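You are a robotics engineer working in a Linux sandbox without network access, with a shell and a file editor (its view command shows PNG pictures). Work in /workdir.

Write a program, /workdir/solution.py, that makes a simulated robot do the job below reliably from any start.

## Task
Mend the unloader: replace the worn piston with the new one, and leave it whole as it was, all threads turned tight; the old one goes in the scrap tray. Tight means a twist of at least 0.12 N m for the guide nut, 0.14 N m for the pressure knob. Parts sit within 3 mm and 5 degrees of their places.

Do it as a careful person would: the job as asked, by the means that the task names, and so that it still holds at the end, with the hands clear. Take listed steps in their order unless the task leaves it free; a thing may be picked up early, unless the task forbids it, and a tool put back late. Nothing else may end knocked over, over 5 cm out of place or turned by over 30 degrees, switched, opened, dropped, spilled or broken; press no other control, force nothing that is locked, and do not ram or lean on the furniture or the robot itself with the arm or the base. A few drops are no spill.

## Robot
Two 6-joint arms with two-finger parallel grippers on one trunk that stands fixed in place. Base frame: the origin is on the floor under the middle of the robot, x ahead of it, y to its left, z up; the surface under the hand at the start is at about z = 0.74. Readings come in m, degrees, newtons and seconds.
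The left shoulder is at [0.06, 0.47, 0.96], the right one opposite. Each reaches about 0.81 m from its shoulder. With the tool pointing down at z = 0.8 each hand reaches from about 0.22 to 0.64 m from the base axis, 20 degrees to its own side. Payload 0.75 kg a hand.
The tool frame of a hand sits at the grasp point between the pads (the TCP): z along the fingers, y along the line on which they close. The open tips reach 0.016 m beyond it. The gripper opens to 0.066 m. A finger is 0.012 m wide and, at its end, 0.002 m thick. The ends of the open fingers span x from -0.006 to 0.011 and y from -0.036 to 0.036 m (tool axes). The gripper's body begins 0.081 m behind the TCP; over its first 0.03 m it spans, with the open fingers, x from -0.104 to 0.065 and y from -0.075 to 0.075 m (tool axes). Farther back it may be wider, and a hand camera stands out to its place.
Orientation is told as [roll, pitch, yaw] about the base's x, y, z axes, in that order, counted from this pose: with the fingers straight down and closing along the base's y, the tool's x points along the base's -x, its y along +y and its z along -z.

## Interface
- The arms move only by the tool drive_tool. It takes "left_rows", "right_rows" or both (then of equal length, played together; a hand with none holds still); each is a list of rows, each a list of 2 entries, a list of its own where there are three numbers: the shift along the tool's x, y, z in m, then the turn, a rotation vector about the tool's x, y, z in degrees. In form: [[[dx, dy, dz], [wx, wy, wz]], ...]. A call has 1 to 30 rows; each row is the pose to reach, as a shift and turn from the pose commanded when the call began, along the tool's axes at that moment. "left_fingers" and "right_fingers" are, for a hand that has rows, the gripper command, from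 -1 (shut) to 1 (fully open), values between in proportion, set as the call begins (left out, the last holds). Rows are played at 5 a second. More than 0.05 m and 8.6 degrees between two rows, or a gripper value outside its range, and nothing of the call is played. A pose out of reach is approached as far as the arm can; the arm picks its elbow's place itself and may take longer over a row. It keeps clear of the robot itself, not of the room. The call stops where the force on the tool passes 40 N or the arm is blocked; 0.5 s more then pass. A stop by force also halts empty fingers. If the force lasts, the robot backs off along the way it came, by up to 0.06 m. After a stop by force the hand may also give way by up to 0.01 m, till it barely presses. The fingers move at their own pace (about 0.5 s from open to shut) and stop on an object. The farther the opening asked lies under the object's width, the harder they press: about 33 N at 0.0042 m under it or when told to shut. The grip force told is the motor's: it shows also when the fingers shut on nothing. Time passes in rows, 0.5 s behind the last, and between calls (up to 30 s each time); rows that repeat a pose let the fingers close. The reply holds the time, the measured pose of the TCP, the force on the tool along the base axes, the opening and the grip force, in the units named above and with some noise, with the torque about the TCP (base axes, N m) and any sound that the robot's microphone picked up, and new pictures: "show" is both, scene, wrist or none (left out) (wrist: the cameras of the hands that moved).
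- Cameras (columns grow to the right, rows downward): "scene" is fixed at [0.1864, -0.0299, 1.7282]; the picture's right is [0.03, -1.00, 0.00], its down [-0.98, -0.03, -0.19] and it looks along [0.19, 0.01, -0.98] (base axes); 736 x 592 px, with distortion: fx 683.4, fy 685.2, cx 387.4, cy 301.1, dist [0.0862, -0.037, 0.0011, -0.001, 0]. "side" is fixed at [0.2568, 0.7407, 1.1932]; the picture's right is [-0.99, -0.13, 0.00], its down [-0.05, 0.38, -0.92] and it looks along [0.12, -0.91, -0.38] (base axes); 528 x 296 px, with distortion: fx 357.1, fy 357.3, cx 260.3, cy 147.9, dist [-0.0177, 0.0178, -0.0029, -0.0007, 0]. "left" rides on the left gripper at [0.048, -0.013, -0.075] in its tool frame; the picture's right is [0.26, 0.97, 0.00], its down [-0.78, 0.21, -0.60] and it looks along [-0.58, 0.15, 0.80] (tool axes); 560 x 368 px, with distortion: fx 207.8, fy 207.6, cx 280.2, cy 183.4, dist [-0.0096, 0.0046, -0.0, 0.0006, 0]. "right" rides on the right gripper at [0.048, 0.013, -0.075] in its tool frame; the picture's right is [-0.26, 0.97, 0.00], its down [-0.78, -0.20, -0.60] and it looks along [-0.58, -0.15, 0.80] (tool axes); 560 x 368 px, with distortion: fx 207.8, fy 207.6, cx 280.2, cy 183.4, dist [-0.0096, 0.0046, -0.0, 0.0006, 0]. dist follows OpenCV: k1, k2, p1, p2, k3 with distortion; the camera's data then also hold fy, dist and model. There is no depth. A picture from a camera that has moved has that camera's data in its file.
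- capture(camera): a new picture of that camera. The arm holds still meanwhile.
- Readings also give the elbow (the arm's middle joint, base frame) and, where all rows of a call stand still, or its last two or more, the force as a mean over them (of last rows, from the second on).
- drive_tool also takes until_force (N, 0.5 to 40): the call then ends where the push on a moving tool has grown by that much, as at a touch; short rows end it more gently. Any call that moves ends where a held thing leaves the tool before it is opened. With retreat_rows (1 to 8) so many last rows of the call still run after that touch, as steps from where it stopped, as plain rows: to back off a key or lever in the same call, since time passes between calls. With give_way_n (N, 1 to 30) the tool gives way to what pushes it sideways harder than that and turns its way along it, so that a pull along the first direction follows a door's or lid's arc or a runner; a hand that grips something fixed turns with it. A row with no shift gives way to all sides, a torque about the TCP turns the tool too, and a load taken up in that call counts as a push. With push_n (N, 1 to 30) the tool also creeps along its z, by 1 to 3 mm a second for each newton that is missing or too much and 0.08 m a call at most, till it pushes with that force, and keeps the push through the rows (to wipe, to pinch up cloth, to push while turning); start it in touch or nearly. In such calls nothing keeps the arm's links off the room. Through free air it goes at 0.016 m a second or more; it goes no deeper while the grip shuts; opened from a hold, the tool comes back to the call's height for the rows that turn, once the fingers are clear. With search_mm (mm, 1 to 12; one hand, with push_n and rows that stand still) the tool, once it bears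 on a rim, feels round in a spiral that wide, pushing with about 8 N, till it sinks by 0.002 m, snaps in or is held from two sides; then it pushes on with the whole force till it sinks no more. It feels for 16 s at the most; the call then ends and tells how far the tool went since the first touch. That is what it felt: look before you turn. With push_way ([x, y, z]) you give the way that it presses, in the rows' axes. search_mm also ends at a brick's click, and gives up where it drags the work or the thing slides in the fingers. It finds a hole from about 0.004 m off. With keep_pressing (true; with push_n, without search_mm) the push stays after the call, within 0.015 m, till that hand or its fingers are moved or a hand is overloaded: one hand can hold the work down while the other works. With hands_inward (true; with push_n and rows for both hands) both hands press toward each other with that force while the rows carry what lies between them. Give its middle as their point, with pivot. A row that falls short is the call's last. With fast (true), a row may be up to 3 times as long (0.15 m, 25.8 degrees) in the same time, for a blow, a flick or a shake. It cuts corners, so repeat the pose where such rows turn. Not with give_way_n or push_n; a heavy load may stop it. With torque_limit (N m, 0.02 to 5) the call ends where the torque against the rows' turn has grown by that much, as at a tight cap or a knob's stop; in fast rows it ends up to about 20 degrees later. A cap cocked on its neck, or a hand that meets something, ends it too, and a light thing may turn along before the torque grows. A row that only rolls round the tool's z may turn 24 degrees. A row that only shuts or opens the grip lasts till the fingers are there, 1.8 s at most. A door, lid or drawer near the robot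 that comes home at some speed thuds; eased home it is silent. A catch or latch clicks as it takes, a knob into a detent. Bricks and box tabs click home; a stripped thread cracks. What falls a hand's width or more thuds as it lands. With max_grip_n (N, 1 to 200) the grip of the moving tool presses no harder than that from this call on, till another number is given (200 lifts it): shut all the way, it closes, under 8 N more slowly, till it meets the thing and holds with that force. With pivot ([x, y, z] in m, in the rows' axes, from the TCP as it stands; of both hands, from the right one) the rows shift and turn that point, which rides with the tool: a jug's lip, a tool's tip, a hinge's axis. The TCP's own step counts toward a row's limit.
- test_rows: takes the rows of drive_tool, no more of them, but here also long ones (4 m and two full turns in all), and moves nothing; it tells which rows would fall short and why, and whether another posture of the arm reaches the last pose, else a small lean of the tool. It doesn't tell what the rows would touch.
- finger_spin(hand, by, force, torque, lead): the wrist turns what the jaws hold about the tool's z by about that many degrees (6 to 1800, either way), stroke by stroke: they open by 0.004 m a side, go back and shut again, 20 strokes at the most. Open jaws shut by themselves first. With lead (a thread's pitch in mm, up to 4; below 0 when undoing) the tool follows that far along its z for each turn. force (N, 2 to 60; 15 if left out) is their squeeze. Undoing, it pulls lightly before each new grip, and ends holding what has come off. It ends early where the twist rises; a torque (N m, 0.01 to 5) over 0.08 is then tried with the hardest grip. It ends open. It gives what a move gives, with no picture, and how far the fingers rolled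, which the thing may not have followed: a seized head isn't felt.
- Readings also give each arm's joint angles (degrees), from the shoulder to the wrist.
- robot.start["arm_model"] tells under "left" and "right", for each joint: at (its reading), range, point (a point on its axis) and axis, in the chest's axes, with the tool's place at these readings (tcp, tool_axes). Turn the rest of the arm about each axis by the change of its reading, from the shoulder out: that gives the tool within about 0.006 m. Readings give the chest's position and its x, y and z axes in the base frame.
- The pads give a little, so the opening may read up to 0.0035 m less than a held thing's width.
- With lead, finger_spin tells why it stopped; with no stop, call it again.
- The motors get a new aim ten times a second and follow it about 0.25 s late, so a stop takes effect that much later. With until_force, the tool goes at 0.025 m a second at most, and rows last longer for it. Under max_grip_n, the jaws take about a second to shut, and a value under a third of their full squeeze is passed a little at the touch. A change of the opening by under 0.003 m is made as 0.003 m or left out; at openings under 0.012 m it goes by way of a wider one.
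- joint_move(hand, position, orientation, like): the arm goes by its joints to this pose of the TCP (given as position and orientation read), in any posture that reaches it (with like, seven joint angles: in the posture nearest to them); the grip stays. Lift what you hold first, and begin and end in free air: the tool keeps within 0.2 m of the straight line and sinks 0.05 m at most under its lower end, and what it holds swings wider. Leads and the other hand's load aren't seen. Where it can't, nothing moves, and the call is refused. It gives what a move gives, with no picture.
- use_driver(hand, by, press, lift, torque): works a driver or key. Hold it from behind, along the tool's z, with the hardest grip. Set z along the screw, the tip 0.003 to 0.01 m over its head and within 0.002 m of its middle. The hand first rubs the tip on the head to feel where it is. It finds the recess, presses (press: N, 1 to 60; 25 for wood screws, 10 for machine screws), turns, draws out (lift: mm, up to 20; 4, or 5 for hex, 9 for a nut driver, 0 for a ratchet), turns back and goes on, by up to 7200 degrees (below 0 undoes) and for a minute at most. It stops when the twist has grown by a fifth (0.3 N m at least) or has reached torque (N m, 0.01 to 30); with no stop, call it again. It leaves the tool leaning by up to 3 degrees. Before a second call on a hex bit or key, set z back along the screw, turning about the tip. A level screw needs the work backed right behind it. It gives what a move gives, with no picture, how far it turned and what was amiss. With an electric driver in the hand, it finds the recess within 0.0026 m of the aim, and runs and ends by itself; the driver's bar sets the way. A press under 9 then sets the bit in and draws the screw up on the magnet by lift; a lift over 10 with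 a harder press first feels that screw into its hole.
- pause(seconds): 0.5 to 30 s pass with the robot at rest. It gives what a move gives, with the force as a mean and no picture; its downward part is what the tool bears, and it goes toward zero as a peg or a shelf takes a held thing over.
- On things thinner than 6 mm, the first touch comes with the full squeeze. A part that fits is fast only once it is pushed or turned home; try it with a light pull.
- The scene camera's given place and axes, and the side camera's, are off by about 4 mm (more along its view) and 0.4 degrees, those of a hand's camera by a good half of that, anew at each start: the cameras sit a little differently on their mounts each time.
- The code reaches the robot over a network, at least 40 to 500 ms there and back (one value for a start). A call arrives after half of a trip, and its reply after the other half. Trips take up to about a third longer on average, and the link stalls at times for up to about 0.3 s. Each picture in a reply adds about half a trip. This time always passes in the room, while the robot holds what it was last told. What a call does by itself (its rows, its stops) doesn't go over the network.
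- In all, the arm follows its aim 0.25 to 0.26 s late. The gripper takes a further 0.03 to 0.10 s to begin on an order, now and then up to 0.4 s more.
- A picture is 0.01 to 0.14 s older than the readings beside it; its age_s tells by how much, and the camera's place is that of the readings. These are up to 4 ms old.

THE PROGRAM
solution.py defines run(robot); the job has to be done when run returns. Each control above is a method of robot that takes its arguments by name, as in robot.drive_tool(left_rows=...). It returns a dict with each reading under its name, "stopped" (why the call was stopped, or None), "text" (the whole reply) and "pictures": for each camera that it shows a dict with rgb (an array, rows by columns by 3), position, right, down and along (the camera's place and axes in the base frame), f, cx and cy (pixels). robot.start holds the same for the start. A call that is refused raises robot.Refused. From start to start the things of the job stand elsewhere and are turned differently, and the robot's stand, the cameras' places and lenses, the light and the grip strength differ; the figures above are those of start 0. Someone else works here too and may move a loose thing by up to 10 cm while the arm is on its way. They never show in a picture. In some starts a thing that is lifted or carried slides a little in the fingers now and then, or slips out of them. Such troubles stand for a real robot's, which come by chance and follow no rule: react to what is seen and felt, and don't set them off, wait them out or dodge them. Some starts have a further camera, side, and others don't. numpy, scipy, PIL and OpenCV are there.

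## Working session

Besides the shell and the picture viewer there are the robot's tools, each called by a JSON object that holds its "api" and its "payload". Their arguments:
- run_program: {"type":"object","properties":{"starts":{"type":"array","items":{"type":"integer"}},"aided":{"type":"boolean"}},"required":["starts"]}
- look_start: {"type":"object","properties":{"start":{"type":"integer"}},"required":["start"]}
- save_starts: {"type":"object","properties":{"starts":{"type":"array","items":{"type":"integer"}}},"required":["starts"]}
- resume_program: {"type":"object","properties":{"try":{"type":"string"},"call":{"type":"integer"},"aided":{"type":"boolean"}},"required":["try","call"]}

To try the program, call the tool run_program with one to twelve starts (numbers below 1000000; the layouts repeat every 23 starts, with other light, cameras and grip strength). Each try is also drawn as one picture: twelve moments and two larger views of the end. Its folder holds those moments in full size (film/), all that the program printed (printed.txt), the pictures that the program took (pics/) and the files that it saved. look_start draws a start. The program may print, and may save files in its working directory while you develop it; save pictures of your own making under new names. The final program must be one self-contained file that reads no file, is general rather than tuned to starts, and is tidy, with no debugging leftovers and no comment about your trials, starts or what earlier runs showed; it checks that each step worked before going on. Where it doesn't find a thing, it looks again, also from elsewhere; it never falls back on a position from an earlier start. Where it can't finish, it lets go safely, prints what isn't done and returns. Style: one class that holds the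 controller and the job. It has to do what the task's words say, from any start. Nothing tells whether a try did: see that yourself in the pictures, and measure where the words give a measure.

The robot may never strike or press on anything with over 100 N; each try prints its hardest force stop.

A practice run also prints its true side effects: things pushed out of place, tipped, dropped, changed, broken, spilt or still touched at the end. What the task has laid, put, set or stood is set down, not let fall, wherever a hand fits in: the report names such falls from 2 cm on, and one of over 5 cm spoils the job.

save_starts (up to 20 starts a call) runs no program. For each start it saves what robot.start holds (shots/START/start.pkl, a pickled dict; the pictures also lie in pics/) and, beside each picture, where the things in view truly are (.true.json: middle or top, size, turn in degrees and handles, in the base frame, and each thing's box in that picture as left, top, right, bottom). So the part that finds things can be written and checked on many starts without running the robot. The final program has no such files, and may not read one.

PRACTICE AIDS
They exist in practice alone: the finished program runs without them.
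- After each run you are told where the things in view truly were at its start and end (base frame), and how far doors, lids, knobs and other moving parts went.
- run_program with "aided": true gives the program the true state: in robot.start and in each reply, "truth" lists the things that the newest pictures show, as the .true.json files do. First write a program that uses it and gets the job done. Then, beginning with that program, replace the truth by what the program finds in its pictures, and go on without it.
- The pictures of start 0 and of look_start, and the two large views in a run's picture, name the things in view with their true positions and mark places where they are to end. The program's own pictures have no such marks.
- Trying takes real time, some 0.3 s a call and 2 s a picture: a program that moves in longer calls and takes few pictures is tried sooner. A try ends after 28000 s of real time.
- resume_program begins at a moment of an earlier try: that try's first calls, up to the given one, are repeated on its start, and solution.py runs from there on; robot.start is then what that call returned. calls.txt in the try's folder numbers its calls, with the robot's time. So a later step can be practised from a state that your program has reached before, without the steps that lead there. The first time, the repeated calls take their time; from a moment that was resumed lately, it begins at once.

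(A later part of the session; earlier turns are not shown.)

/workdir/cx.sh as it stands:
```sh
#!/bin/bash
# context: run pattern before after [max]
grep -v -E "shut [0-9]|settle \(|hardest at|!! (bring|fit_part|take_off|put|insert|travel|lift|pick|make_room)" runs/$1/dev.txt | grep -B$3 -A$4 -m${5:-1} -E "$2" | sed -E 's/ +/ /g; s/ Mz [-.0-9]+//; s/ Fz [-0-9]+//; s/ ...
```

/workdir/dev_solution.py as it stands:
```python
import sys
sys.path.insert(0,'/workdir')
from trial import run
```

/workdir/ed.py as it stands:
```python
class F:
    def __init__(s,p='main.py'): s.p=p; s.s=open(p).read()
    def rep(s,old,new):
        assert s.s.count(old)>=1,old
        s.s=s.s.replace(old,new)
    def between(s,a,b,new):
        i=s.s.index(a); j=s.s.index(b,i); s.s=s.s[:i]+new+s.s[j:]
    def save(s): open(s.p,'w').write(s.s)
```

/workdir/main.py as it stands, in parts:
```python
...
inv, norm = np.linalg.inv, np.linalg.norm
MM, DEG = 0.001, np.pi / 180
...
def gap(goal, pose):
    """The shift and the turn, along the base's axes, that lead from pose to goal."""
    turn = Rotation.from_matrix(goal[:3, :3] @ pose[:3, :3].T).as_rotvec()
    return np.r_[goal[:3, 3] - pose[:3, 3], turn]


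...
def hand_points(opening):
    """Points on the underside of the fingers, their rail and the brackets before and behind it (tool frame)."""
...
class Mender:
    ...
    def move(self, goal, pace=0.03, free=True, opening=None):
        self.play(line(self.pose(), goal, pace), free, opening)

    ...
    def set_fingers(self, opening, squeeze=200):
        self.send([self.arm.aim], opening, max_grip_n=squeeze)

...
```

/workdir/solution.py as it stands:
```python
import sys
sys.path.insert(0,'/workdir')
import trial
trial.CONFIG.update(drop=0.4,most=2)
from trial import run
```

{"api": "run_program", "payload": {"starts": [167,172,163,186,187,188,189,190,191,192,193,194], "aided": true}}

```text
start 167: the program ran to its end; ended at 705 s after 392 calls; force stops 0; side effects: none; picture: runs/051_start167/film.png
truly, at the start (base frame, m): new piston middle [0.315, 0.009, 0.772], turned 152.0 degrees; pressure knob middle [0.44, -0.02, 0.825], turned -90.0 degrees; scrap tray top [0.421, 0.135, 0.744], turned -66.0 degrees; piston collar middle [0.38, -0.185, 0.747], turned -90.0 degrees; scrap tray middle [0.421, 0.135, 0.753], turned -66.0 degrees; brush strip middle [0.41, -0.362, 0.758], turned 0.0 degrees; brush strip middle [0.41, -0.412, 0.758], turned 0.0 degrees; brush strip middle [0.41, -0.462, 0.758], turned 0.0 degrees; leaflet middle [0.692, -0.026, 0.873], turned -102.0 degrees; brush strip middle [0.41, -0.512, 0.758], turned 0.0 degrees
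truly, at the end (base frame, m): new piston middle [0.44, -0.02, 0.812], turned 140.0 degrees; pressure knob middle [0.44, -0.02, 0.825], turned -47.0 degrees; worn piston middle [0.398, 0.091, 0.776], turned -81.0 degrees; scrap tray top [0.421, 0.135, 0.744], turned -66.0 degrees; brush strip middle [0.41, -0.412, 0.758], turned 0.0 degrees; brush strip middle [0.41, -0.462, 0.758], turned 0.0 degrees; brush strip middle [0.41, -0.362, 0.758], turned 0.0 degrees; brush strip middle [0.41, -0.512, 0.758], turned 0.0 degrees; piston collar middle [0.349, -0.194, 0.747], turned -74.0 degrees; scrap tray middle [0.421, 0.135, 0.753], turned -66.0 degrees
Trouble: the pressure knob slipped out of the fingers.
Trouble: the pressure knob slipped out of the fingers.
The spring has to be taken anew.
The unloader is mended.

start 172: the program ran to its end; ended at 871 s after 446 calls; force stops 0; side effects: none; picture: runs/051_start172/film.png
truly, at the start (base frame, m): new piston middle [0.289, -0.037, 0.772], turned -178.0 degrees; pressure knob middle [0.44, -0.07, 0.825], turned -90.0 degrees; scrap tray top [0.382, 0.118, 0.744], turned -95.0 degrees; scrap tray middle [0.382, 0.118, 0.753], turned -95.0 degrees; piston collar middle [0.38, -0.235, 0.747], turned -90.0 degrees; leaflet middle [0.701, 0.005, 0.873], turned -92.0 degrees; brush strip middle [0.41, -0.412, 0.758], turned 0.0 degrees; brush strip middle [0.41, -0.462, 0.758], turned 0.0 degrees
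truly, at the end (base frame, m): new piston middle [0.44, -0.07, 0.812], turned 167.0 degrees; pressure knob middle [0.44, -0.07, 0.825], turned 107.0 degrees; worn piston middle [0.37, 0.091, 0.776], turned -75.0 degrees; scrap tray top [0.382, 0.118, 0.744], turned -95.0 degrees; brush strip middle [0.41, -0.412, 0.758], turned 0.0 degrees; brush strip middle [0.41, -0.462, 0.758], turned 0.0 degrees; brush strip middle [0.41, -0.512, 0.758], turned 0.0 degrees; brush strip middle [0.41, -0.562, 0.758], turned 0.0 degrees; piston collar middle [0.38, -0.235, 0.747], turned -90.0 degrees; scrap tray middle [0.382, 0.118, 0.753], turned -95.0 degrees
Trouble: the spring slipped out of the fingers.
Trouble: the guide nut slipped out of the fingers.
The unloader is mended.

start 163: the program ran to its end; ended at 1254 s after 646 calls; force stops 0; side effects: none; picture: runs/051_start163/film.png
truly, at the start (base frame, m): new piston middle [0.412, -0.188, 0.772], turned 72.0 degrees; pressure knob middle [0.44, 0.03, 0.825], turned -90.0 degrees; scrap tray top [0.352, 0.171, 0.744], turned -65.0 degrees; piston collar middle [0.38, -0.135, 0.747], turned -90.0 degrees; scrap tray middle [0.352, 0.171, 0.753], turned -65.0 degrees; brush strip middle [0.41, -0.312, 0.758], turned 0.0 degrees; brush strip middle [0.41, -0.362, 0.758], turned 0.0 degrees; leaflet middle [0.628, 0.11, 0.873], turned -84.0 degrees; brush strip middle [0.41, -0.412, 0.758], turned 0.0 degrees; brush strip middle [0.41, -0.462, 0.758], turned 0.0 degrees
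truly, at the end (base frame, m): new piston middle [0.44, 0.03, 0.812], turned 118.0 degrees; valve spring middle [0.441, 0.03, 0.835], turned -131.0 degrees; guide nut middle [0.44, 0.03, 0.811], turned 160.0 degrees; pressure knob middle [0.44, 0.03, 0.825], turned -50.0 degrees; worn piston middle [0.355, 0.174, 0.752], turned 45.0 degrees; scrap tray top [0.352, 0.171, 0.744], turned -65.0 degrees; brush strip middle [0.41, -0.412, 0.758], turned 0.0 degrees; brush strip middle [0.41, -0.462, 0.758], turned 0.0 degrees; brush strip middle [0.41, -0.362, 0.758], turned 0.0 degrees; brush strip middle [0.41, -0.312, 0.758], turned 0.0 degrees; scrap tray middle [0.352, 0.171, 0.753], turned -65.0 degrees; piston collar middle [0.38, -0.135, 0.747], turned -90.0 degrees
Trouble: the guide nut slipped out of the fingers.
Trouble: the guide nut may have been hidden.
Trouble: the pressure knob is not where it was.
Trouble: the worn piston slipped out of the fingers.
Trouble: the worn piston may have been hidden.
Trouble: the spring slipped out of the fingers.
Trouble: the spring slipped out of the fingers.
The unloader is mended.

start 186: the program ran to its end; ended at 891 s after 474 calls; force stops 0; side effects: none; picture: runs/051_start186/film.png
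truly, at the start (base frame, m): new piston middle [0.411, -0.188, 0.772], turned 72.0 degrees; pressure knob middle [0.44, 0.03, 0.825], turned -90.0 degrees; scrap tray top [0.352, 0.17, 0.744], turned -65.0 degrees; scrap tray middle [0.352, 0.17, 0.753], turned -65.0 degrees; piston collar middle [0.38, -0.135, 0.747], turned -90.0 degrees; leaflet middle [0.628, 0.109, 0.873], turned -84.0 degrees; brush strip middle [0.41, -0.312, 0.758], turned 0.0 degrees; brush strip middle [0.41, -0.362, 0.758], turned 0.0 degrees
truly, at the end (base frame, m): new piston middle [0.44, 0.03, 0.812], turned 101.0 degrees; valve spring middle [0.441, 0.029, 0.835], turned 114.0 degrees; guide nut middle [0.44, 0.03, 0.811], turned 37.0 degrees; pressure knob middle [0.44, 0.03, 0.825], turned 118.0 degrees; worn piston middle [0.351, 0.171, 0.776], turned -86.0 degrees; scrap tray top [0.352, 0.17, 0.744], turned -65.0 degrees; brush strip middle [0.41, -0.412, 0.758], turned 0.0 degrees; brush strip middle [0.41, -0.462, 0.758], turned 0.0 degrees; brush strip middle [0.41, -0.362, 0.758], turned 0.0 degrees; brush strip middle [0.41, -0.312, 0.758], turned 0.0 degrees; scrap tray middle [0.352, 0.17, 0.753], turned -65.0 degrees; piston collar middle [0.38, -0.135, 0.747], turned -90.0 degrees
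Trouble: the worn piston slipped out of the fingers.
Trouble: the spring slipped out of the fingers.
Trouble: the spring slipped out of the fingers.
The unloader is mended.

start 187: the program ran to its end; ended at 905 s after 501 calls; force stops 0; side effects: none; picture: runs/051_start187/film.png
truly, at the start (base frame, m): new piston middle [0.276, -0.168, 0.772], turned 15.0 degrees; pressure knob middle [0.44, -0.02, 0.825], turned -90.0 degrees; scrap tray top [0.375, 0.133, 0.744], turned -98.0 degrees; scrap tray middle [0.375, 0.133, 0.753], turned -98.0 degrees; piston collar middle [0.38, -0.185, 0.747], turned -90.0 degrees; brush strip middle [0.41, -0.362, 0.758], turned 0.0 degrees; brush strip middle [0.41, -0.412, 0.758], turned 0.0 degrees; leaflet middle [0.638, -0.08, 0.873], turned -93.0 degrees
truly, at the end (base frame, m): new piston middle [0.44, -0.02, 0.812], turned 15.0 degrees; valve spring middle [0.441, -0.018, 0.835], turned 63.0 degrees; pressure knob middle [0.44, -0.02, 0.825], turned 79.0 degrees; worn piston middle [0.372, 0.143, 0.752], turned -115.0 degrees; scrap tray top [0.375, 0.143, 0.744], turned -94.0 degrees; brush strip middle [0.41, -0.412, 0.758], turned 0.0 degrees; brush strip middle [0.41, -0.462, 0.758], turned 0.0 degrees; brush strip middle [0.41, -0.362, 0.758], turned 0.0 degrees; brush strip middle [0.41, -0.512, 0.758], turned 0.0 degrees; piston collar middle [0.38, -0.185, 0.747], turned -90.0 degrees; scrap tray middle [0.375, 0.143, 0.753], turned -94.0 degrees
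Trouble: the spring slipped out of the fingers.
Trouble: the worn piston slipped out of the fingers.
Trouble: the fingers did not shut on the worn piston.
Trouble: the guide nut is not where it was.
Trouble: the guide nut may have been hidden.
The unloader is mended.

start 188: the program ran to its end; ended at 770 s after 417 calls; force stops 0; side effects: none; picture: runs/051_start188/film.png
truly, at the start (base frame, m): new piston middle [0.452, -0.162, 0.772], turned 19.0 degrees; pressure knob middle [0.44, -0.02, 0.825], turned -90.0 degrees; scrap tray top [0.362, 0.184, 0.744], turned -53.0 degrees; scrap tray middle [0.362, 0.184, 0.753], turned -53.0 degrees; piston collar middle [0.38, -0.185, 0.747], turned -90.0 degrees; brush strip middle [0.41, -0.362, 0.758], turned 0.0 degrees; leaflet middle [0.648, -0.06, 0.873], turned -101.0 degrees
truly, at the end (base frame, m): new piston middle [0.44, -0.02, 0.812], turned 32.0 degrees; pressure knob middle [0.44, -0.02, 0.825], turned 50.0 degrees; worn piston middle [0.348, 0.154, 0.776], turned -75.0 degrees; scrap tray top [0.362, 0.184, 0.744], turned -53.0 degrees; brush strip middle [0.41, -0.412, 0.758], turned 0.0 degrees; brush strip middle [0.41, -0.462, 0.758], turned 0.0 degrees; brush strip middle [0.41, -0.362, 0.758], turned 0.0 degrees; brush strip middle [0.41, -0.512, 0.758], turned 0.0 degrees; scrap tray middle [0.362, 0.184, 0.753], turned -53.0 degrees; piston collar middle [0.38, -0.185, 0.747], turned -90.0 degrees
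Trouble: the pressure knob slipped out of the fingers.
Trouble: the spring slipped out of the fingers.
The unloader is mended.

start 189: the program ran to its end; ended at 825 s after 467 calls; force stops 0; side effects: none; picture: runs/051_start189/film.png
truly, at the start (base frame, m): new piston middle [0.303, -0.115, 0.772], turned 38.0 degrees; pressure knob middle [0.44, 0.03, 0.825], turned -90.0 degrees; scrap tray top [0.402, 0.218, 0.744], turned -119.0 degrees; piston collar middle [0.38, -0.135, 0.747], turned -90.0 degrees; brush strip middle [0.41, -0.312, 0.758], turned 0.0 degrees; brush strip middle [0.41, -0.362, 0.758], turned 0.0 degrees; leaflet middle [0.649, -0.046, 0.873], turned -85.0 degrees; scrap tray middle [0.402, 0.218, 0.753], turned -119.0 degrees; brush strip middle [0.41, -0.412, 0.758], turned 0.0 degrees; brush strip middle [0.41, -0.462, 0.758], turned 0.0 degrees
truly, at the end (base frame, m): new piston middle [0.44, 0.03, 0.812], turned 56.0 degrees; valve spring middle [0.44, 0.029, 0.835], turned -91.0 degrees; guide nut middle [0.44, 0.03, 0.811], turned -81.0 degrees; pressure knob middle [0.197, 0.153, 0.76], turned -12.0 degrees; worn piston middle [0.4, 0.216, 0.776], turned -76.0 degrees; scrap tray top [0.402, 0.218, 0.744], turned -119.0 degrees; brush strip middle [0.41, -0.412, 0.758], turned 0.0 degrees; brush strip middle [0.41, -0.462, 0.758], turned 0.0 degrees; brush strip middle [0.41, -0.362, 0.758], turned 0.0 degrees; brush strip middle [0.41, -0.312, 0.758], turned 0.0 degrees; scrap tray middle [0.402, 0.218, 0.753], turned -119.0 degrees; piston collar middle [0.38, -0.135, 0.747], turned -90.0 degrees
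Trouble: the guide nut slipped out of the fingers.
Trouble: the pressure knob slipped out of the fingers.
Trouble: the fingers did not shut on the pressure knob.
Trouble: the fingers did not shut on the pressure knob.
Trouble: the fingers did not shut on the pressure knob.
Trouble: the fingers did not shut on the pressure knob.
Trouble: the fingers did not shut on the pressure knob.
Trouble: the fingers did not shut on the pressure knob.
Trouble: the fingers did not shut on the pressure knob.
Stopped: the troubles do not end. Not done: fit the pressure knob, check the result.

start 190: the program ran to its end; ended at 829 s after 479 calls; force stops 0; side effects: none; picture: runs/051_start190/film.png
truly, at the start (base frame, m): new piston middle [0.315, 0.009, 0.772], turned 152.0 degrees; pressure knob middle [0.44, -0.02, 0.825], turned -90.0 degrees; scrap tray top [0.421, 0.135, 0.744], turned -66.0 degrees; scrap tray middle [0.421, 0.135, 0.753], turned -66.0 degrees; piston collar middle [0.38, -0.185, 0.747], turned -90.0 degrees; brush strip middle [0.41, -0.362, 0.758], turned 0.0 degrees; leaflet middle [0.692, -0.026, 0.873], turned -102.0 degrees
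truly, at the end (base frame, m): new piston middle [0.44, -0.02, 0.812], turned 140.0 degrees; pressure knob middle [0.44, -0.02, 0.825], turned 105.0 degrees; worn piston middle [0.399, 0.089, 0.776], turned -81.0 degrees; scrap tray top [0.421, 0.135, 0.744], turned -66.0 degrees; brush strip middle [0.41, -0.412, 0.758], turned 0.0 degrees; brush strip middle [0.41, -0.462, 0.758], turned 0.0 degrees; brush strip middle [0.41, -0.362, 0.758], turned 0.0 degrees; brush strip middle [0.41, -0.512, 0.758], turned 0.0 degrees; piston collar middle [0.38, -0.185, 0.747], turned -90.0 degrees; scrap tray middle [0.421, 0.135, 0.753], turned -66.0 degrees
Trouble: the guide nut slipped out of the fingers.
Trouble: the spring slipped out of the fingers.
The unloader is mended.

start 191: the program ran to its end; ended at 659 s after 282 calls; force stops 0; side effects: ul knob on the floor; picture: runs/051_start191/film.png
truly, at the start (base frame, m): new piston middle [0.39, 0.147, 0.772], turned -38.0 degrees; pressure knob middle [0.49, 0.08, 0.825], turned -90.0 degrees; scrap tray top [0.419, 0.246, 0.744], turned -89.0 degrees; piston collar middle [0.43, -0.085, 0.747], turned -90.0 degrees; brush strip middle [0.46, -0.262, 0.758], turned 0.0 degrees; brush strip middle [0.46, -0.312, 0.758], turned 0.0 degrees; brush strip middle [0.46, -0.362, 0.758], turned 0.0 degrees; scrap tray middle [0.419, 0.246, 0.753], turned -89.0 degrees; brush strip middle [0.46, -0.412, 0.758], turned 0.0 degrees; leaflet middle [0.7, 0.069, 0.873], turned -75.0 degrees
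truly, at the end (base frame, m): new piston middle [0.39, 0.147, 0.772], turned -38.0 degrees; valve spring middle [0.49, 0.08, 0.835], turned -90.0 degrees; guide nut middle [0.49, 0.08, 0.811], turned -90.0 degrees; pressure knob middle [0.283, -0.393, 0.021], turned -1.0 degrees; worn piston middle [0.49, 0.08, 0.812], turned -90.0 degrees; scrap tray top [0.419, 0.246, 0.744], turned -89.0 degrees; brush strip middle [0.46, -0.412, 0.758], turned 0.0 degrees; brush strip middle [0.46, -0.362, 0.758], turned 0.0 degrees; brush strip middle [0.46, -0.312, 0.758], turned 0.0 degrees; scrap tray middle [0.419, 0.246, 0.753], turned -89.0 degrees; brush strip middle [0.46, -0.262, 0.758], turned 0.0 degrees
truly, parts that move: door lever turns from 0 (shut) to 40 (open) degrees: -0 at the start, -0 to -0 on the way, -0 at the end; light switch rocker turns from -7 (shut) to 7 (open) degrees: 7 at the start, 7 to 7 on the way, 7 at the end
Trouble: the pressure knob slipped out of the fingers.
Trouble: the pressure knob may have been hidden.
Trouble: the pressure knob is not to be found.
Stopped: the pressure knob is not to be found. Not done: take off the pressure knob, take off the spring, take off the guide nut, scrap the worn piston, fit the new piston, fit the guide nut, fit the spring, fit the pressure knob, check the result.

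start 192: the program ran to its end; ended at 878 s after 415 calls; force stops 0; side effects: none; picture: runs/051_start192/film.png
truly, at the start (base frame, m): new piston middle [0.497, 0.044, 0.772], turned -107.0 degrees; pressure knob middle [0.44, -0.07, 0.825], turned -90.0 degrees; scrap tray top [0.371, 0.113, 0.744], turned -126.0 degrees; piston collar middle [0.38, -0.235, 0.747], turned -90.0 degrees; scrap tray middle [0.371, 0.113, 0.753], turned -126.0 degrees; brush strip middle [0.41, -0.412, 0.758], turned 0.0 degrees; brush strip middle [0.41, -0.462, 0.758], turned 0.0 degrees; brush strip middle [0.41, -0.512, 0.758], turned 0.0 degrees; leaflet middle [0.695, -0.068, 0.873], turned -99.0 degrees; brush strip middle [0.41, -0.562, 0.758], turned 0.0 degrees
truly, at the end (base frame, m): new piston middle [0.44, -0.07, 0.812], turned -72.0 degrees; guide nut middle [0.44, -0.07, 0.811], turned -46.0 degrees; pressure knob middle [0.44, -0.07, 0.825], turned -59.0 degrees; worn piston middle [0.38, 0.107, 0.752], turned 35.0 degrees; scrap tray top [0.371, 0.113, 0.744], turned -126.0 degrees; brush strip middle [0.41, -0.412, 0.758], turned 0.0 degrees; brush strip middle [0.41, -0.462, 0.758], turned 0.0 degrees; brush strip middle [0.41, -0.512, 0.758], turned 0.0 degrees; brush strip middle [0.41, -0.562, 0.758], turned 0.0 degrees; piston collar middle [0.379, -0.235, 0.747], turned -89.0 degrees; scrap tray middle [0.371, 0.113, 0.753], turned -126.0 degrees
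Trouble: the pressure knob slipped out of the fingers.
Trouble: the worn piston slipped out of the fingers.
The unloader is mended.

start 193: the program ran to its end; ended at 685 s after 354 calls; force stops 0; side effects: none; picture: runs/051_start193/film.png
truly, at the start (base frame, m): new piston middle [0.298, -0.027, 0.772], turned 83.0 degrees; pressure knob middle [0.44, -0.07, 0.825], turned -90.0 degrees; scrap tray top [0.365, 0.103, 0.744], turned -87.0 degrees; scrap tray middle [0.365, 0.103, 0.753], turned -87.0 degrees; piston collar middle [0.38, -0.235, 0.747], turned -90.0 degrees; brush strip middle [0.41, -0.412, 0.758], turned 0.0 degrees; leaflet middle [0.635, -0.19, 0.873], turned -84.0 degrees; brush strip middle [0.41, -0.462, 0.758], turned 0.0 degrees; brush strip middle [0.41, -0.512, 0.758], turned 0.0 degrees; brush strip middle [0.41, -0.562, 0.758], turned 0.0 degrees
truly, at the end (base frame, m): new piston middle [0.44, -0.07, 0.812], turned 68.0 degrees; pressure knob middle [0.44, -0.07, 0.825], turned 118.0 degrees; worn piston middle [0.362, 0.099, 0.752], turned 151.0 degrees; scrap tray top [0.365, 0.104, 0.744], turned -87.0 degrees; brush strip middle [0.41, -0.412, 0.758], turned 0.0 degrees; brush strip middle [0.41, -0.462, 0.758], turned 0.0 degrees; brush strip middle [0.41, -0.512, 0.758], turned 0.0 degrees; brush strip middle [0.41, -0.562, 0.758], turned 0.0 degrees; piston collar middle [0.38, -0.235, 0.747], turned -90.0 degrees; scrap tray middle [0.365, 0.104, 0.753], turned -87.0 degrees
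Trouble: the guide nut slipped out of the fingers.
Trouble: the worn piston slipped out of the fingers.
The unloader is mended.

start 194: the program ran to its end; ended at 923 s after 460 calls; force stops 0; side effects: none; picture: runs/051_start194/film.png
truly, at the start (base frame, m): new piston middle [0.493, -0.006, 0.772], turned -130.0 degrees; pressure knob middle [0.49, 0.13, 0.825], turned -90.0 degrees; scrap tray top [0.359, 0.293, 0.744], turned -93.0 degrees; piston collar middle [0.43, -0.035, 0.747], turned -90.0 degrees; brush strip middle [0.46, -0.212, 0.758], turned 0.0 degrees; brush strip middle [0.46, -0.262, 0.758], turned 0.0 degrees; scrap tray middle [0.359, 0.293, 0.753], turned -93.0 degrees; brush strip middle [0.46, -0.312, 0.758], turned 0.0 degrees; brush strip middle [0.46, -0.362, 0.758], turned 0.0 degrees
truly, at the end (base frame, m): new piston middle [0.49, 0.13, 0.812], turned 16.0 degrees; guide nut middle [0.49, 0.13, 0.811], turned 51.0 degrees; pressure knob middle [0.49, 0.13, 0.825], turned 111.0 degrees; worn piston middle [0.359, 0.294, 0.776], turned -84.0 degrees; scrap tray top [0.359, 0.293, 0.744], turned -93.0 degrees; scrap tray middle [0.359, 0.293, 0.753], turned -93.0 degrees; brush strip middle [0.46, -0.362, 0.758], turned 0.0 degrees; brush strip middle [0.46, -0.312, 0.758], turned 0.0 degrees; brush strip middle [0.46, -0.262, 0.758], turned 0.0 degrees; brush strip middle [0.46, -0.212, 0.758], turned 0.0 degrees
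Trouble: the new piston slipped out of the fingers.
Trouble: the spring slipped out of the fingers.
Trouble: something is in the way of the spring.
The unloader is mended.
```

```bash
cd /workdir && X="regrip|sight_valve| put | bring \(| > |lift|overview|survey|search|!! (bring|take_off|fit_part)"; ./cx.sh 051_start189 "DROP press" 0 60 1 185 | grep -v -E "$X" | head -24; grep -E "shut" runs/051_start189/dev.txt | tail -8 | cut -c1-100; echo; ./cx.sh 051_start194 "is in the way" 12 8 1 185| grep -v -E "$X"
```

```text
[337 612s] ## DROP pressure knob foot [-75.8 -4.7 91.5]
[340 619s] travel (1) tcp [-167.4 400.5 310. ] tilt [ 0.1 -1.1] yaw -0 j6 -11 el 119 open 0.0/23N
[342 624s] travel (1) tcp [-181.9 135.3 99.2] tilt [0.2 0.9] yaw -67 j6 8 el 115 open 66.0/0N
[343 624s] examine (2) = True est [-246.4 92.5 20.8] yaw 72 tilt 90.2 true [-236. 124.] yaw -20.0 tilt 90 z [-2. 43.]
[343 624s] plan (0) tcp [-181.9 135.3 99.2] tilt [0.2 0.9] yaw -67 j6 8 el 115 open 66.0/0N
[343 624s] make_room (0) = False tcp [-181.9 135.3 99.2] tilt [0.2 0.9] yaw -67 j6 8 el 115 open 66.0/0N
[343 624s] plan (0) = left lean 18>10 yaw -108 table [312.1 -14.5 760.6] tcp [-181.9 135.3 99.2] tilt [0.2 0.9] yaw -67 j6 8 el 115 open 66.0/0N
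[345 630s] travel (2) tcp [-225.4 144.5 78.4] tilt [-16.7 -5.2] yaw -108 j6 68 el 120 open 50.2/0N
[346 630s] locate (1) est [-247.2 93.9 20.2] yaw 71 tilt 88.0 true [-236. 124.] yaw -20.0 tilt 90 z [-2. 43.]
[346 630s] plan (0) tcp [-225.4 144.5 78.4] tilt [-16.7 -5.2] yaw -108 j6 68 el 120 open 50.2/0N
[346 630s] make_room (0) = False tcp [-225.4 144.5 78.4] tilt [-16.7 -5.2] yaw -108 j6 68 el 120 open 50.2/0N
[346 630s] plan (0) = left lean 18>10 yaw -109 table [312.1 -14.5 760.6] tcp [-225.4 144.5 78.4] tilt [-16.7 -5.2] yaw -108 j6 68 el 120 open 50.2/0N
[347 632s] travel (1) tcp [-226.1 147. 78.3] tilt [-17.1 -4.7] yaw -109 j6 69 el 120 open 50.2/0N
[348 632s] >> drive_tool left hand out of reach, approached as far as the arm can: row 2 (row 2: the arm would meet the robot's body; short by 0.008 m and 0.0 degrees)
[348 633s] travel (1) tcp [-226.2 147.1 62.8] tilt [-17.1 -4.8] yaw -109 j6 70 el 120 open 50.2/0N
[349 633s] >> drive_tool left hand out of reach, approached as far as the arm can: row 1 (row 1: the arm would meet the robot's body; short by 0.006 m and 0.0 degrees)
[350 634s] >> drive_tool left hand out of reach, approached as far as the arm can: row 1 (row 1: the arm would meet the robot's body; short by 0.007 m and 0.0 degrees)
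[351 635s] >> drive_tool left hand out of reach, approached as far as the arm can: row 2 (row 2: the arm would meet the robot's body; short by 0.015 m and 0.0 degrees)
[352 636s] >> drive_tool left hand out of reach, approached as far as the arm can: row 1 (row 1: the arm would meet the robot's body; short by 0.008 m and 1.0 degrees)
[353 637s] >> drive_tool left hand out of reach, approached as far as the arm can: row 1 (row 1: the arm would meet the robot's body; short by 0.008 m and 1.0 degrees)
[354 638s] >> drive_tool left hand out of reach, approached as far as the arm can: row 2 (row 2: the arm would meet the robot's body; short by 0.01 m and 0.0 degrees)
[358 648s] travel (2) tcp [-169.8 401.3 320.9] tilt [-0.3 -0.4] yaw 0 j6 -12 el 117 open 49.8/0N
[360 652s] travel (1) tcp [-185.2 135. 98.4] tilt [-0.1 0.8] yaw -67 j6 8 el 115 open 65.7/0N
[361 652s] examine (2) = True est [-245.9 92.5 20.4] yaw 72 tilt 89.5 true [-236. 124.] yaw -20.0 tilt 90 z [-2. 43.]
[445 786s]    shut 0.0/25N z 96.3
[446 788s]   !! pick LookupError('the fingers did not shut on the pressure knob') tcp [-239.3  137. 
[446 788s]  !! bring LookupError('the fingers did not shut on the pressure knob') tcp [-239.3  137. 
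[446 788s] !! fit_part LookupError('the fingers did not shut on the pressure knob') tcp [-239.3  137
[463 817s]    shut 0.0/17N z 96.2
[464 818s]   !! pick LookupError('the fingers did not shut on the pressure knob') tcp [-241.   136.4
[464 818s]  !! bring LookupError('the fingers did not shut on the pressure knob') tcp [-241.   136.4
[464 818s] !! fit_part LookupError('the fingers did not shut on the pressure knob') tcp [-241.   136
```

```bash
cd /workdir && python - <<'EOF'
from ed import F
f=F()
f.rep('''        self.dangle = 0.0
        self.first =''','''        self.dangle, self.failed = 0.0, []
        self.first =''')
f.rep('''        """Whether the hand gets down to the pose tool without meeting anything, the robot's trunk included."""
        points = hand_points(opening)
''','''        """Whether the hand gets down to the pose tool without meeting anything, the robot's trunk included.
        A grasp that has failed on the table is not tried again."""
        if any(norm(way[:3]) < 0.012 and norm(way[3:]) < 8 * DEG for way in (gap(tool, one) for one in self.failed)):
            return False
        points = hand_points(opening)
''')
f.rep('''        self.set_fingers(move.opening)
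        if excess > 0 and part.place == "valve":
''','''        self.set_fingers(move.opening)
        self.failed += [move.grasp] * (part.place == "table")
        if excess > 0 and part.place == "valve":
''')
f.save()
EOF
awk 'length>120' main.py; python -c "import main"; cp main.py main_v7.py; cp dev_solution.py solution.py
```

```text
(no output)
```

{"api": "run_program", "payload": {"starts": [147,159,200,201,202,203,204,205,206,207,208,209], "aided": true}}

```text
start 147: the program ran to its end; ended at 583 s after 340 calls; force stops 0; side effects: none; picture: runs/052_start147/film.png
truly, at the start (base frame, m): new piston middle [0.298, -0.027, 0.772], turned 83.0 degrees; pressure knob middle [0.44, -0.07, 0.825], turned -90.0 degrees; scrap tray top [0.365, 0.103, 0.744], turned -87.0 degrees; scrap tray middle [0.365, 0.103, 0.753], turned -87.0 degrees; piston collar middle [0.38, -0.235, 0.747], turned -90.0 degrees; brush strip middle [0.41, -0.412, 0.758], turned 0.0 degrees
truly, at the end (base frame, m): new piston middle [0.44, -0.07, 0.812], turned 67.0 degrees; pressure knob middle [0.44, -0.07, 0.825], turned 49.0 degrees; worn piston middle [0.338, 0.066, 0.776], turned -75.0 degrees; scrap tray top [0.365, 0.103, 0.744], turned -87.0 degrees; brush strip middle [0.41, -0.412, 0.758], turned 0.0 degrees; brush strip middle [0.41, -0.462, 0.758], turned 0.0 degrees; brush strip middle [0.41, -0.512, 0.758], turned 0.0 degrees; brush strip middle [0.41, -0.562, 0.758], turned 0.0 degrees; piston collar middle [0.38, -0.235, 0.747], turned -90.0 degrees; scrap tray middle [0.365, 0.103, 0.753], turned -87.0 degrees
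Trouble: the guide nut slipped out of the fingers.
The unloader is mended.

start 159: the program ran to its end; ended at 586 s after 313 calls; force stops 0; side effects: none; picture: runs/052_start159/film.png
truly, at the start (base frame, m): new piston middle [0.357, 0.105, 0.772], turned -93.0 degrees; pressure knob middle [0.49, 0.08, 0.825], turned -90.0 degrees; scrap tray top [0.437, 0.274, 0.744], turned -91.0 degrees; scrap tray middle [0.437, 0.274, 0.753], turned -91.0 degrees; piston collar middle [0.43, -0.085, 0.747], turned -90.0 degrees; brush strip middle [0.46, -0.262, 0.758], turned 0.0 degrees; brush strip middle [0.46, -0.312, 0.758], turned 0.0 degrees
truly, at the end (base frame, m): new piston middle [0.49, 0.08, 0.812], turned -82.0 degrees; valve spring middle [0.491, 0.082, 0.835], turned -89.0 degrees; guide nut middle [0.49, 0.08, 0.811], turned 44.0 degrees; pressure knob middle [0.49, 0.08, 0.825], turned 102.0 degrees; worn piston middle [0.435, 0.276, 0.776], turned -82.0 degrees; scrap tray top [0.437, 0.274, 0.744], turned -91.0 degrees; brush strip middle [0.46, -0.412, 0.758], turned 0.0 degrees; brush strip middle [0.46, -0.362, 0.758], turned 0.0 degrees; brush strip middle [0.46, -0.312, 0.758], turned 0.0 degrees; scrap tray middle [0.437, 0.274, 0.753], turned -91.0 degrees; brush strip middle [0.46, -0.262, 0.758], turned 0.0 degrees
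The unloader is mended.

start 200: the program ran to its end; ended at 553 s after 312 calls; force stops 0; side effects: none; picture: runs/052_start200/film.png
truly, at the start (base frame, m): new piston middle [0.431, 0.056, 0.772], turned -154.0 degrees; pressure knob middle [0.44, 0.13, 0.825], turned -90.0 degrees; scrap tray top [0.359, 0.281, 0.744], turned -68.0 degrees; piston collar middle [0.38, -0.035, 0.747], turned -90.0 degrees; brush strip middle [0.41, -0.212, 0.758], turned 0.0 degrees; brush strip middle [0.41, -0.262, 0.758], turned 0.0 degrees; scrap tray middle [0.359, 0.281, 0.753], turned -68.0 degrees; brush strip middle [0.41, -0.312, 0.758], turned 0.0 degrees; brush strip middle [0.41, -0.362, 0.758], turned 0.0 degrees
truly, at the end (base frame, m): new piston middle [0.44, 0.13, 0.812], turned -148.0 degrees; valve spring middle [0.441, 0.13, 0.835], turned -89.0 degrees; guide nut middle [0.44, 0.13, 0.811], turned 48.0 degrees; pressure knob middle [0.44, 0.13, 0.825], turned 55.0 degrees; worn piston middle [0.359, 0.281, 0.776], turned -80.0 degrees; scrap tray top [0.359, 0.281, 0.744], turned -68.0 degrees; brush strip middle [0.41, -0.362, 0.758], turned 0.0 degrees; brush strip middle [0.41, -0.312, 0.758], turned 0.0 degrees; scrap tray middle [0.359, 0.281, 0.753], turned -68.0 degrees; brush strip middle [0.41, -0.262, 0.758], turned 0.0 degrees; brush strip middle [0.41, -0.212, 0.758], turned 0.0 degrees
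Trouble: the pressure knob is not where it was.
The unloader is mended.

start 201: the program ran to its end; ended at 559 s after 308 calls; force stops 0; side effects: none; picture: runs/052_start201/film.png
truly, at the start (base frame, m): new piston middle [0.429, -0.144, 0.772], turned 11.0 degrees; pressure knob middle [0.44, -0.07, 0.825], turned -90.0 degrees; scrap tray top [0.391, 0.135, 0.744], turned -87.0 degrees; scrap tray middle [0.391, 0.135, 0.753], turned -87.0 degrees; piston collar middle [0.38, -0.235, 0.747], turned -90.0 degrees; brush strip middle [0.41, -0.412, 0.758], turned 0.0 degrees
truly, at the end (base frame, m): new piston middle [0.44, -0.07, 0.812], turned 14.0 degrees; pressure knob middle [0.44, -0.07, 0.825], turned 96.0 degrees; worn piston middle [0.373, 0.096, 0.776], turned -76.0 degrees; scrap tray top [0.391, 0.135, 0.744], turned -87.0 degrees; brush strip middle [0.41, -0.412, 0.758], turned 0.0 degrees; brush strip middle [0.41, -0.462, 0.758], turned 0.0 degrees; brush strip middle [0.41, -0.512, 0.758], turned 0.0 degrees; brush strip middle [0.41, -0.562, 0.758], turned 0.0 degrees; piston collar middle [0.38, -0.235, 0.747], turned -90.0 degrees; scrap tray middle [0.391, 0.135, 0.753], turned -87.0 degrees
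The unloader is mended.

start 202: the program ran to its end; ended at 727 s after 371 calls; force stops 0; side effects: none; picture: runs/052_start202/film.png
truly, at the start (base frame, m): new piston middle [0.454, 0.001, 0.772], turned 120.0 degrees; pressure knob middle [0.44, 0.08, 0.825], turned -90.0 degrees; scrap tray top [0.422, 0.298, 0.744], turned -72.0 degrees; piston collar middle [0.38, -0.085, 0.747], turned -90.0 degrees; brush strip middle [0.41, -0.262, 0.758], turned 0.0 degrees; leaflet middle [0.615, -0.022, 0.873], turned -90.0 degrees; brush strip middle [0.41, -0.312, 0.758], turned 0.0 degrees; scrap tray middle [0.422, 0.298, 0.753], turned -72.0 degrees; brush strip middle [0.41, -0.362, 0.758], turned 0.0 degrees; brush strip middle [0.41, -0.412, 0.758], turned 0.0 degrees
truly, at the end (base frame, m): new piston middle [0.44, 0.08, 0.812], turned 122.0 degrees; guide nut middle [0.44, 0.08, 0.811], turned 43.0 degrees; pressure knob middle [0.44, 0.08, 0.825], turned 59.0 degrees; worn piston middle [0.422, 0.298, 0.776], turned -69.0 degrees; scrap tray top [0.422, 0.298, 0.744], turned -72.0 degrees; brush strip middle [0.41, -0.412, 0.758], turned 0.0 degrees; brush strip middle [0.41, -0.362, 0.758], turned 0.0 degrees; brush strip middle [0.41, -0.312, 0.758], turned 0.0 degrees; brush strip middle [0.41, -0.262, 0.758], turned 0.0 degrees; scrap tray middle [0.422, 0.298, 0.753], turned -72.0 degrees
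The pressure knob has to be taken anew.
The unloader is mended.

start 203: the program ran to its end; ended at 603 s after 336 calls; force stops 0; side effects: none; picture: runs/052_start203/film.png
truly, at the start (base frame, m): new piston middle [0.481, -0.195, 0.772], turned -149.0 degrees; pressure knob middle [0.49, -0.07, 0.825], turned -90.0 degrees; scrap tray top [0.474, 0.121, 0.744], turned -81.0 degrees; scrap tray middle [0.474, 0.121, 0.753], turned -81.0 degrees; piston collar middle [0.43, -0.235, 0.747], turned -90.0 degrees; brush strip middle [0.46, -0.412, 0.758], turned 0.0 degrees; brush strip middle [0.46, -0.462, 0.758], turned 0.0 degrees; leaflet middle [0.711, -0.065, 0.873], turned -82.0 degrees
truly, at the end (base frame, m): new piston middle [0.49, -0.07, 0.812], turned -135.0 degrees; pressure knob middle [0.49, -0.07, 0.825], turned 96.0 degrees; worn piston middle [0.453, 0.093, 0.776], turned -80.0 degrees; scrap tray top [0.474, 0.121, 0.744], turned -81.0 degrees; brush strip middle [0.46, -0.412, 0.758], turned 0.0 degrees; brush strip middle [0.46, -0.462, 0.758], turned 0.0 degrees; brush strip middle [0.46, -0.512, 0.758], turned 0.0 degrees; brush strip middle [0.46, -0.562, 0.758], turned 0.0 degrees; piston collar middle [0.43, -0.235, 0.747], turned -90.0 degrees
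Trouble: the spring is not where it was.
The unloader is mended.

start 204: the program ran to its end; ended at 636 s after 355 calls; force stops 0; side effects: none; picture: runs/052_start204/film.png
truly, at the start (base frame, m): new piston middle [0.425, -0.181, 0.772], turned 72.0 degrees; pressure knob middle [0.49, 0.08, 0.825], turned -90.0 degrees; scrap tray top [0.356, 0.181, 0.744], turned -111.0 degrees; scrap tray middle [0.356, 0.181, 0.753], turned -111.0 degrees; piston collar middle [0.43, -0.085, 0.747], turned -90.0 degrees; brush strip middle [0.46, -0.262, 0.758], turned 0.0 degrees; brush strip middle [0.46, -0.312, 0.758], turned 0.0 degrees
truly, at the end (base frame, m): new piston middle [0.49, 0.08, 0.812], turned 108.0 degrees; valve spring middle [0.489, 0.079, 0.835], turned -88.0 degrees; guide nut middle [0.49, 0.08, 0.811], turned 46.0 degrees; pressure knob middle [0.49, 0.08, 0.825], turned 51.0 degrees; worn piston middle [0.355, 0.179, 0.776], turned -92.0 degrees; scrap tray top [0.356, 0.181, 0.744], turned -111.0 degrees; brush strip middle [0.46, -0.412, 0.758], turned 0.0 degrees; brush strip middle [0.46, -0.362, 0.758], turned 0.0 degrees; brush strip middle [0.46, -0.312, 0.758], turned 0.0 degrees; brush strip middle [0.46, -0.262, 0.758], turned 0.0 degrees; scrap tray middle [0.356, 0.181, 0.753], turned -111.0 degrees
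The unloader is mended.

start 205: the program ran to its end; ended at 646 s after 345 calls; force stops 0; side effects: none; picture: runs/052_start205/film.png
truly, at the start (base frame, m): new piston middle [0.357, 0.105, 0.772], turned -93.0 degrees; pressure knob middle [0.49, 0.08, 0.825], turned -90.0 degrees; scrap tray top [0.438, 0.274, 0.744], turned -91.0 degrees; piston collar middle [0.43, -0.085, 0.747], turned -90.0 degrees; brush strip middle [0.46, -0.262, 0.758], turned 0.0 degrees; brush strip middle [0.46, -0.312, 0.758], turned 0.0 degrees; scrap tray middle [0.438, 0.274, 0.753], turned -91.0 degrees; brush strip middle [0.46, -0.362, 0.758], turned 0.0 degrees; leaflet middle [0.739, 0.038, 0.873], turned -76.0 degrees
truly, at the end (base frame, m): new piston middle [0.49, 0.08, 0.812], turned -83.0 degrees; valve spring middle [0.49, 0.079, 0.835], turned -89.0 degrees; guide nut middle [0.49, 0.08, 0.811], turned -98.0 degrees; pressure knob middle [0.49, 0.08, 0.825], turned 104.0 degrees; worn piston middle [0.435, 0.273, 0.776], turned -74.0 degrees; scrap tray top [0.438, 0.274, 0.744], turned -91.0 degrees; brush strip middle [0.46, -0.412, 0.758], turned 0.0 degrees; brush strip middle [0.46, -0.362, 0.758], turned 0.0 degrees; brush strip middle [0.46, -0.312, 0.758], turned 0.0 degrees; scrap tray middle [0.438, 0.274, 0.753], turned -91.0 degrees; brush strip middle [0.46, -0.262, 0.758], turned 0.0 degrees
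The unloader is mended.

start 206: the program ran to its end; ended at 613 s after 329 calls; force stops 0; side effects: none; picture: runs/052_start206/film.png
truly, at the start (base frame, m): new piston middle [0.397, -0.166, 0.772], turned -76.0 degrees; pressure knob middle [0.44, -0.07, 0.825], turned -90.0 degrees; scrap tray top [0.455, 0.144, 0.744], turned -86.0 degrees; piston collar middle [0.38, -0.235, 0.747], turned -90.0 degrees; brush strip middle [0.41, -0.412, 0.758], turned 0.0 degrees; brush strip middle [0.41, -0.462, 0.758], turned 0.0 degrees; scrap tray middle [0.455, 0.144, 0.753], turned -86.0 degrees; brush strip middle [0.41, -0.512, 0.758], turned 0.0 degrees; leaflet middle [0.711, -0.2, 0.873], turned -107.0 degrees; brush strip middle [0.41, -0.562, 0.758], turned 0.0 degrees
truly, at the end (base frame, m): new piston middle [0.44, -0.07, 0.812], turned -71.0 degrees; pressure knob middle [0.44, -0.07, 0.825], turned 117.0 degrees; worn piston middle [0.427, 0.106, 0.776], turned -78.0 degrees; scrap tray top [0.455, 0.144, 0.744], turned -86.0 degrees; brush strip middle [0.41, -0.412, 0.758], turned 0.0 degrees; brush strip middle [0.41, -0.462, 0.758], turned 0.0 degrees; brush strip middle [0.41, -0.512, 0.758], turned 0.0 degrees; brush strip middle [0.41, -0.562, 0.758], turned 0.0 degrees; piston collar middle [0.38, -0.235, 0.747], turned -90.0 degrees; scrap tray middle [0.455, 0.144, 0.753], turned -86.0 degrees
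Trouble: the guide nut is not where it was.
Trouble: the fingers came off the guide nut.
The unloader is mended.

start 207: the program ran to its end; ended at 613 s after 335 calls; force stops 0; side effects: none; picture: runs/052_start207/film.png
truly, at the start (base frame, m): new piston middle [0.332, -0.15, 0.772], turned -164.0 degrees; pressure knob middle [0.44, -0.07, 0.825], turned -90.0 degrees; scrap tray top [0.385, 0.146, 0.744], turned -81.0 degrees; scrap tray middle [0.385, 0.146, 0.753], turned -81.0 degrees; piston collar middle [0.38, -0.235, 0.747], turned -90.0 degrees; brush strip middle [0.41, -0.412, 0.758], turned 0.0 degrees; leaflet middle [0.699, -0.127, 0.873], turned -98.0 degrees
truly, at the end (base frame, m): new piston middle [0.44, -0.07, 0.812], turned -168.0 degrees; pressure knob middle [0.44, -0.07, 0.825], turned 61.0 degrees; worn piston middle [0.355, 0.106, 0.776], turned -74.0 degrees; scrap tray top [0.385, 0.146, 0.744], turned -81.0 degrees; brush strip middle [0.41, -0.412, 0.758], turned 0.0 degrees; brush strip middle [0.41, -0.462, 0.758], turned 0.0 degrees; brush strip middle [0.41, -0.512, 0.758], turned 0.0 degrees; brush strip middle [0.41, -0.562, 0.758], turned 0.0 degrees; piston collar middle [0.38, -0.235, 0.747], turned -90.0 degrees; scrap tray middle [0.385, 0.146, 0.753], turned -81.0 degrees
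The pressure knob has to be taken anew.
The unloader is mended.

start 208: the program ran to its end; ended at 489 s after 283 calls; force stops 0; side effects: none; picture: runs/052_start208/film.png
truly, at the start (base frame, m): new piston middle [0.401, 0.036, 0.772], turned 138.0 degrees; pressure knob middle [0.44, 0.13, 0.825], turned -90.0 degrees; scrap tray top [0.414, 0.326, 0.744], turned -60.0 degrees; piston collar middle [0.38, -0.035, 0.747], turned -90.0 degrees; scrap tray middle [0.414, 0.326, 0.753], turned -60.0 degrees; brush strip middle [0.41, -0.212, 0.758], turned 0.0 degrees; brush strip middle [0.41, -0.262, 0.758], turned 0.0 degrees; leaflet middle [0.648, 0.089, 0.873], turned -89.0 degrees; brush strip middle [0.41, -0.312, 0.758], turned 0.0 degrees
truly, at the end (base frame, m): new piston middle [0.44, 0.13, 0.812], turned 149.0 degrees; valve spring middle [0.441, 0.129, 0.835], turned -89.0 degrees; guide nut middle [0.44, 0.13, 0.811], turned 47.0 degrees; pressure knob middle [0.44, 0.13, 0.825], turned 105.0 degrees; worn piston middle [0.413, 0.327, 0.776], turned -70.0 degrees; scrap tray top [0.414, 0.326, 0.744], turned -60.0 degrees; brush strip middle [0.41, -0.362, 0.758], turned 0.0 degrees; brush strip middle [0.41, -0.312, 0.758], turned 0.0 degrees; scrap tray middle [0.414, 0.326, 0.753], turned -60.0 degrees; brush strip middle [0.41, -0.262, 0.758], turned 0.0 degrees; brush strip middle [0.41, -0.212, 0.758], turned 0.0 degrees
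The unloader is mended.

start 209: the program ran to its end; ended at 663 s after 370 calls; force stops 0; side effects: none; picture: runs/052_start209/film.png
truly, at the start (base frame, m): new piston middle [0.412, -0.188, 0.772], turned 72.0 degrees; pressure knob middle [0.44, 0.03, 0.825], turned -90.0 degrees; scrap tray top [0.352, 0.171, 0.744], turned -65.0 degrees; scrap tray middle [0.352, 0.171, 0.753], turned -65.0 degrees; piston collar middle [0.38, -0.135, 0.747], turned -90.0 degrees; leaflet middle [0.628, 0.11, 0.873], turned -84.0 degrees; brush strip middle [0.41, -0.312, 0.758], turned 0.0 degrees; brush strip middle [0.41, -0.362, 0.758], turned 0.0 degrees
truly, at the end (base frame, m): new piston middle [0.44, 0.03, 0.812], turned 100.0 degrees; valve spring middle [0.44, 0.03, 0.835], turned -94.0 degrees; guide nut middle [0.44, 0.03, 0.811], turned 40.0 degrees; pressure knob middle [0.44, 0.03, 0.825], turned 86.0 degrees; worn piston middle [0.351, 0.169, 0.776], turned -87.0 degrees; scrap tray top [0.352, 0.171, 0.744], turned -65.0 degrees; brush strip middle [0.41, -0.412, 0.758], turned 0.0 degrees; brush strip middle [0.41, -0.462, 0.758], turned 0.0 degrees; brush strip middle [0.41, -0.362, 0.758], turned 0.0 degrees; brush strip middle [0.41, -0.312, 0.758], turned 0.0 degrees; scrap tray middle [0.352, 0.171, 0.753], turned -65.0 degrees; piston collar middle [0.38, -0.135, 0.747], turned -90.0 degrees
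The unloader is mended.
```

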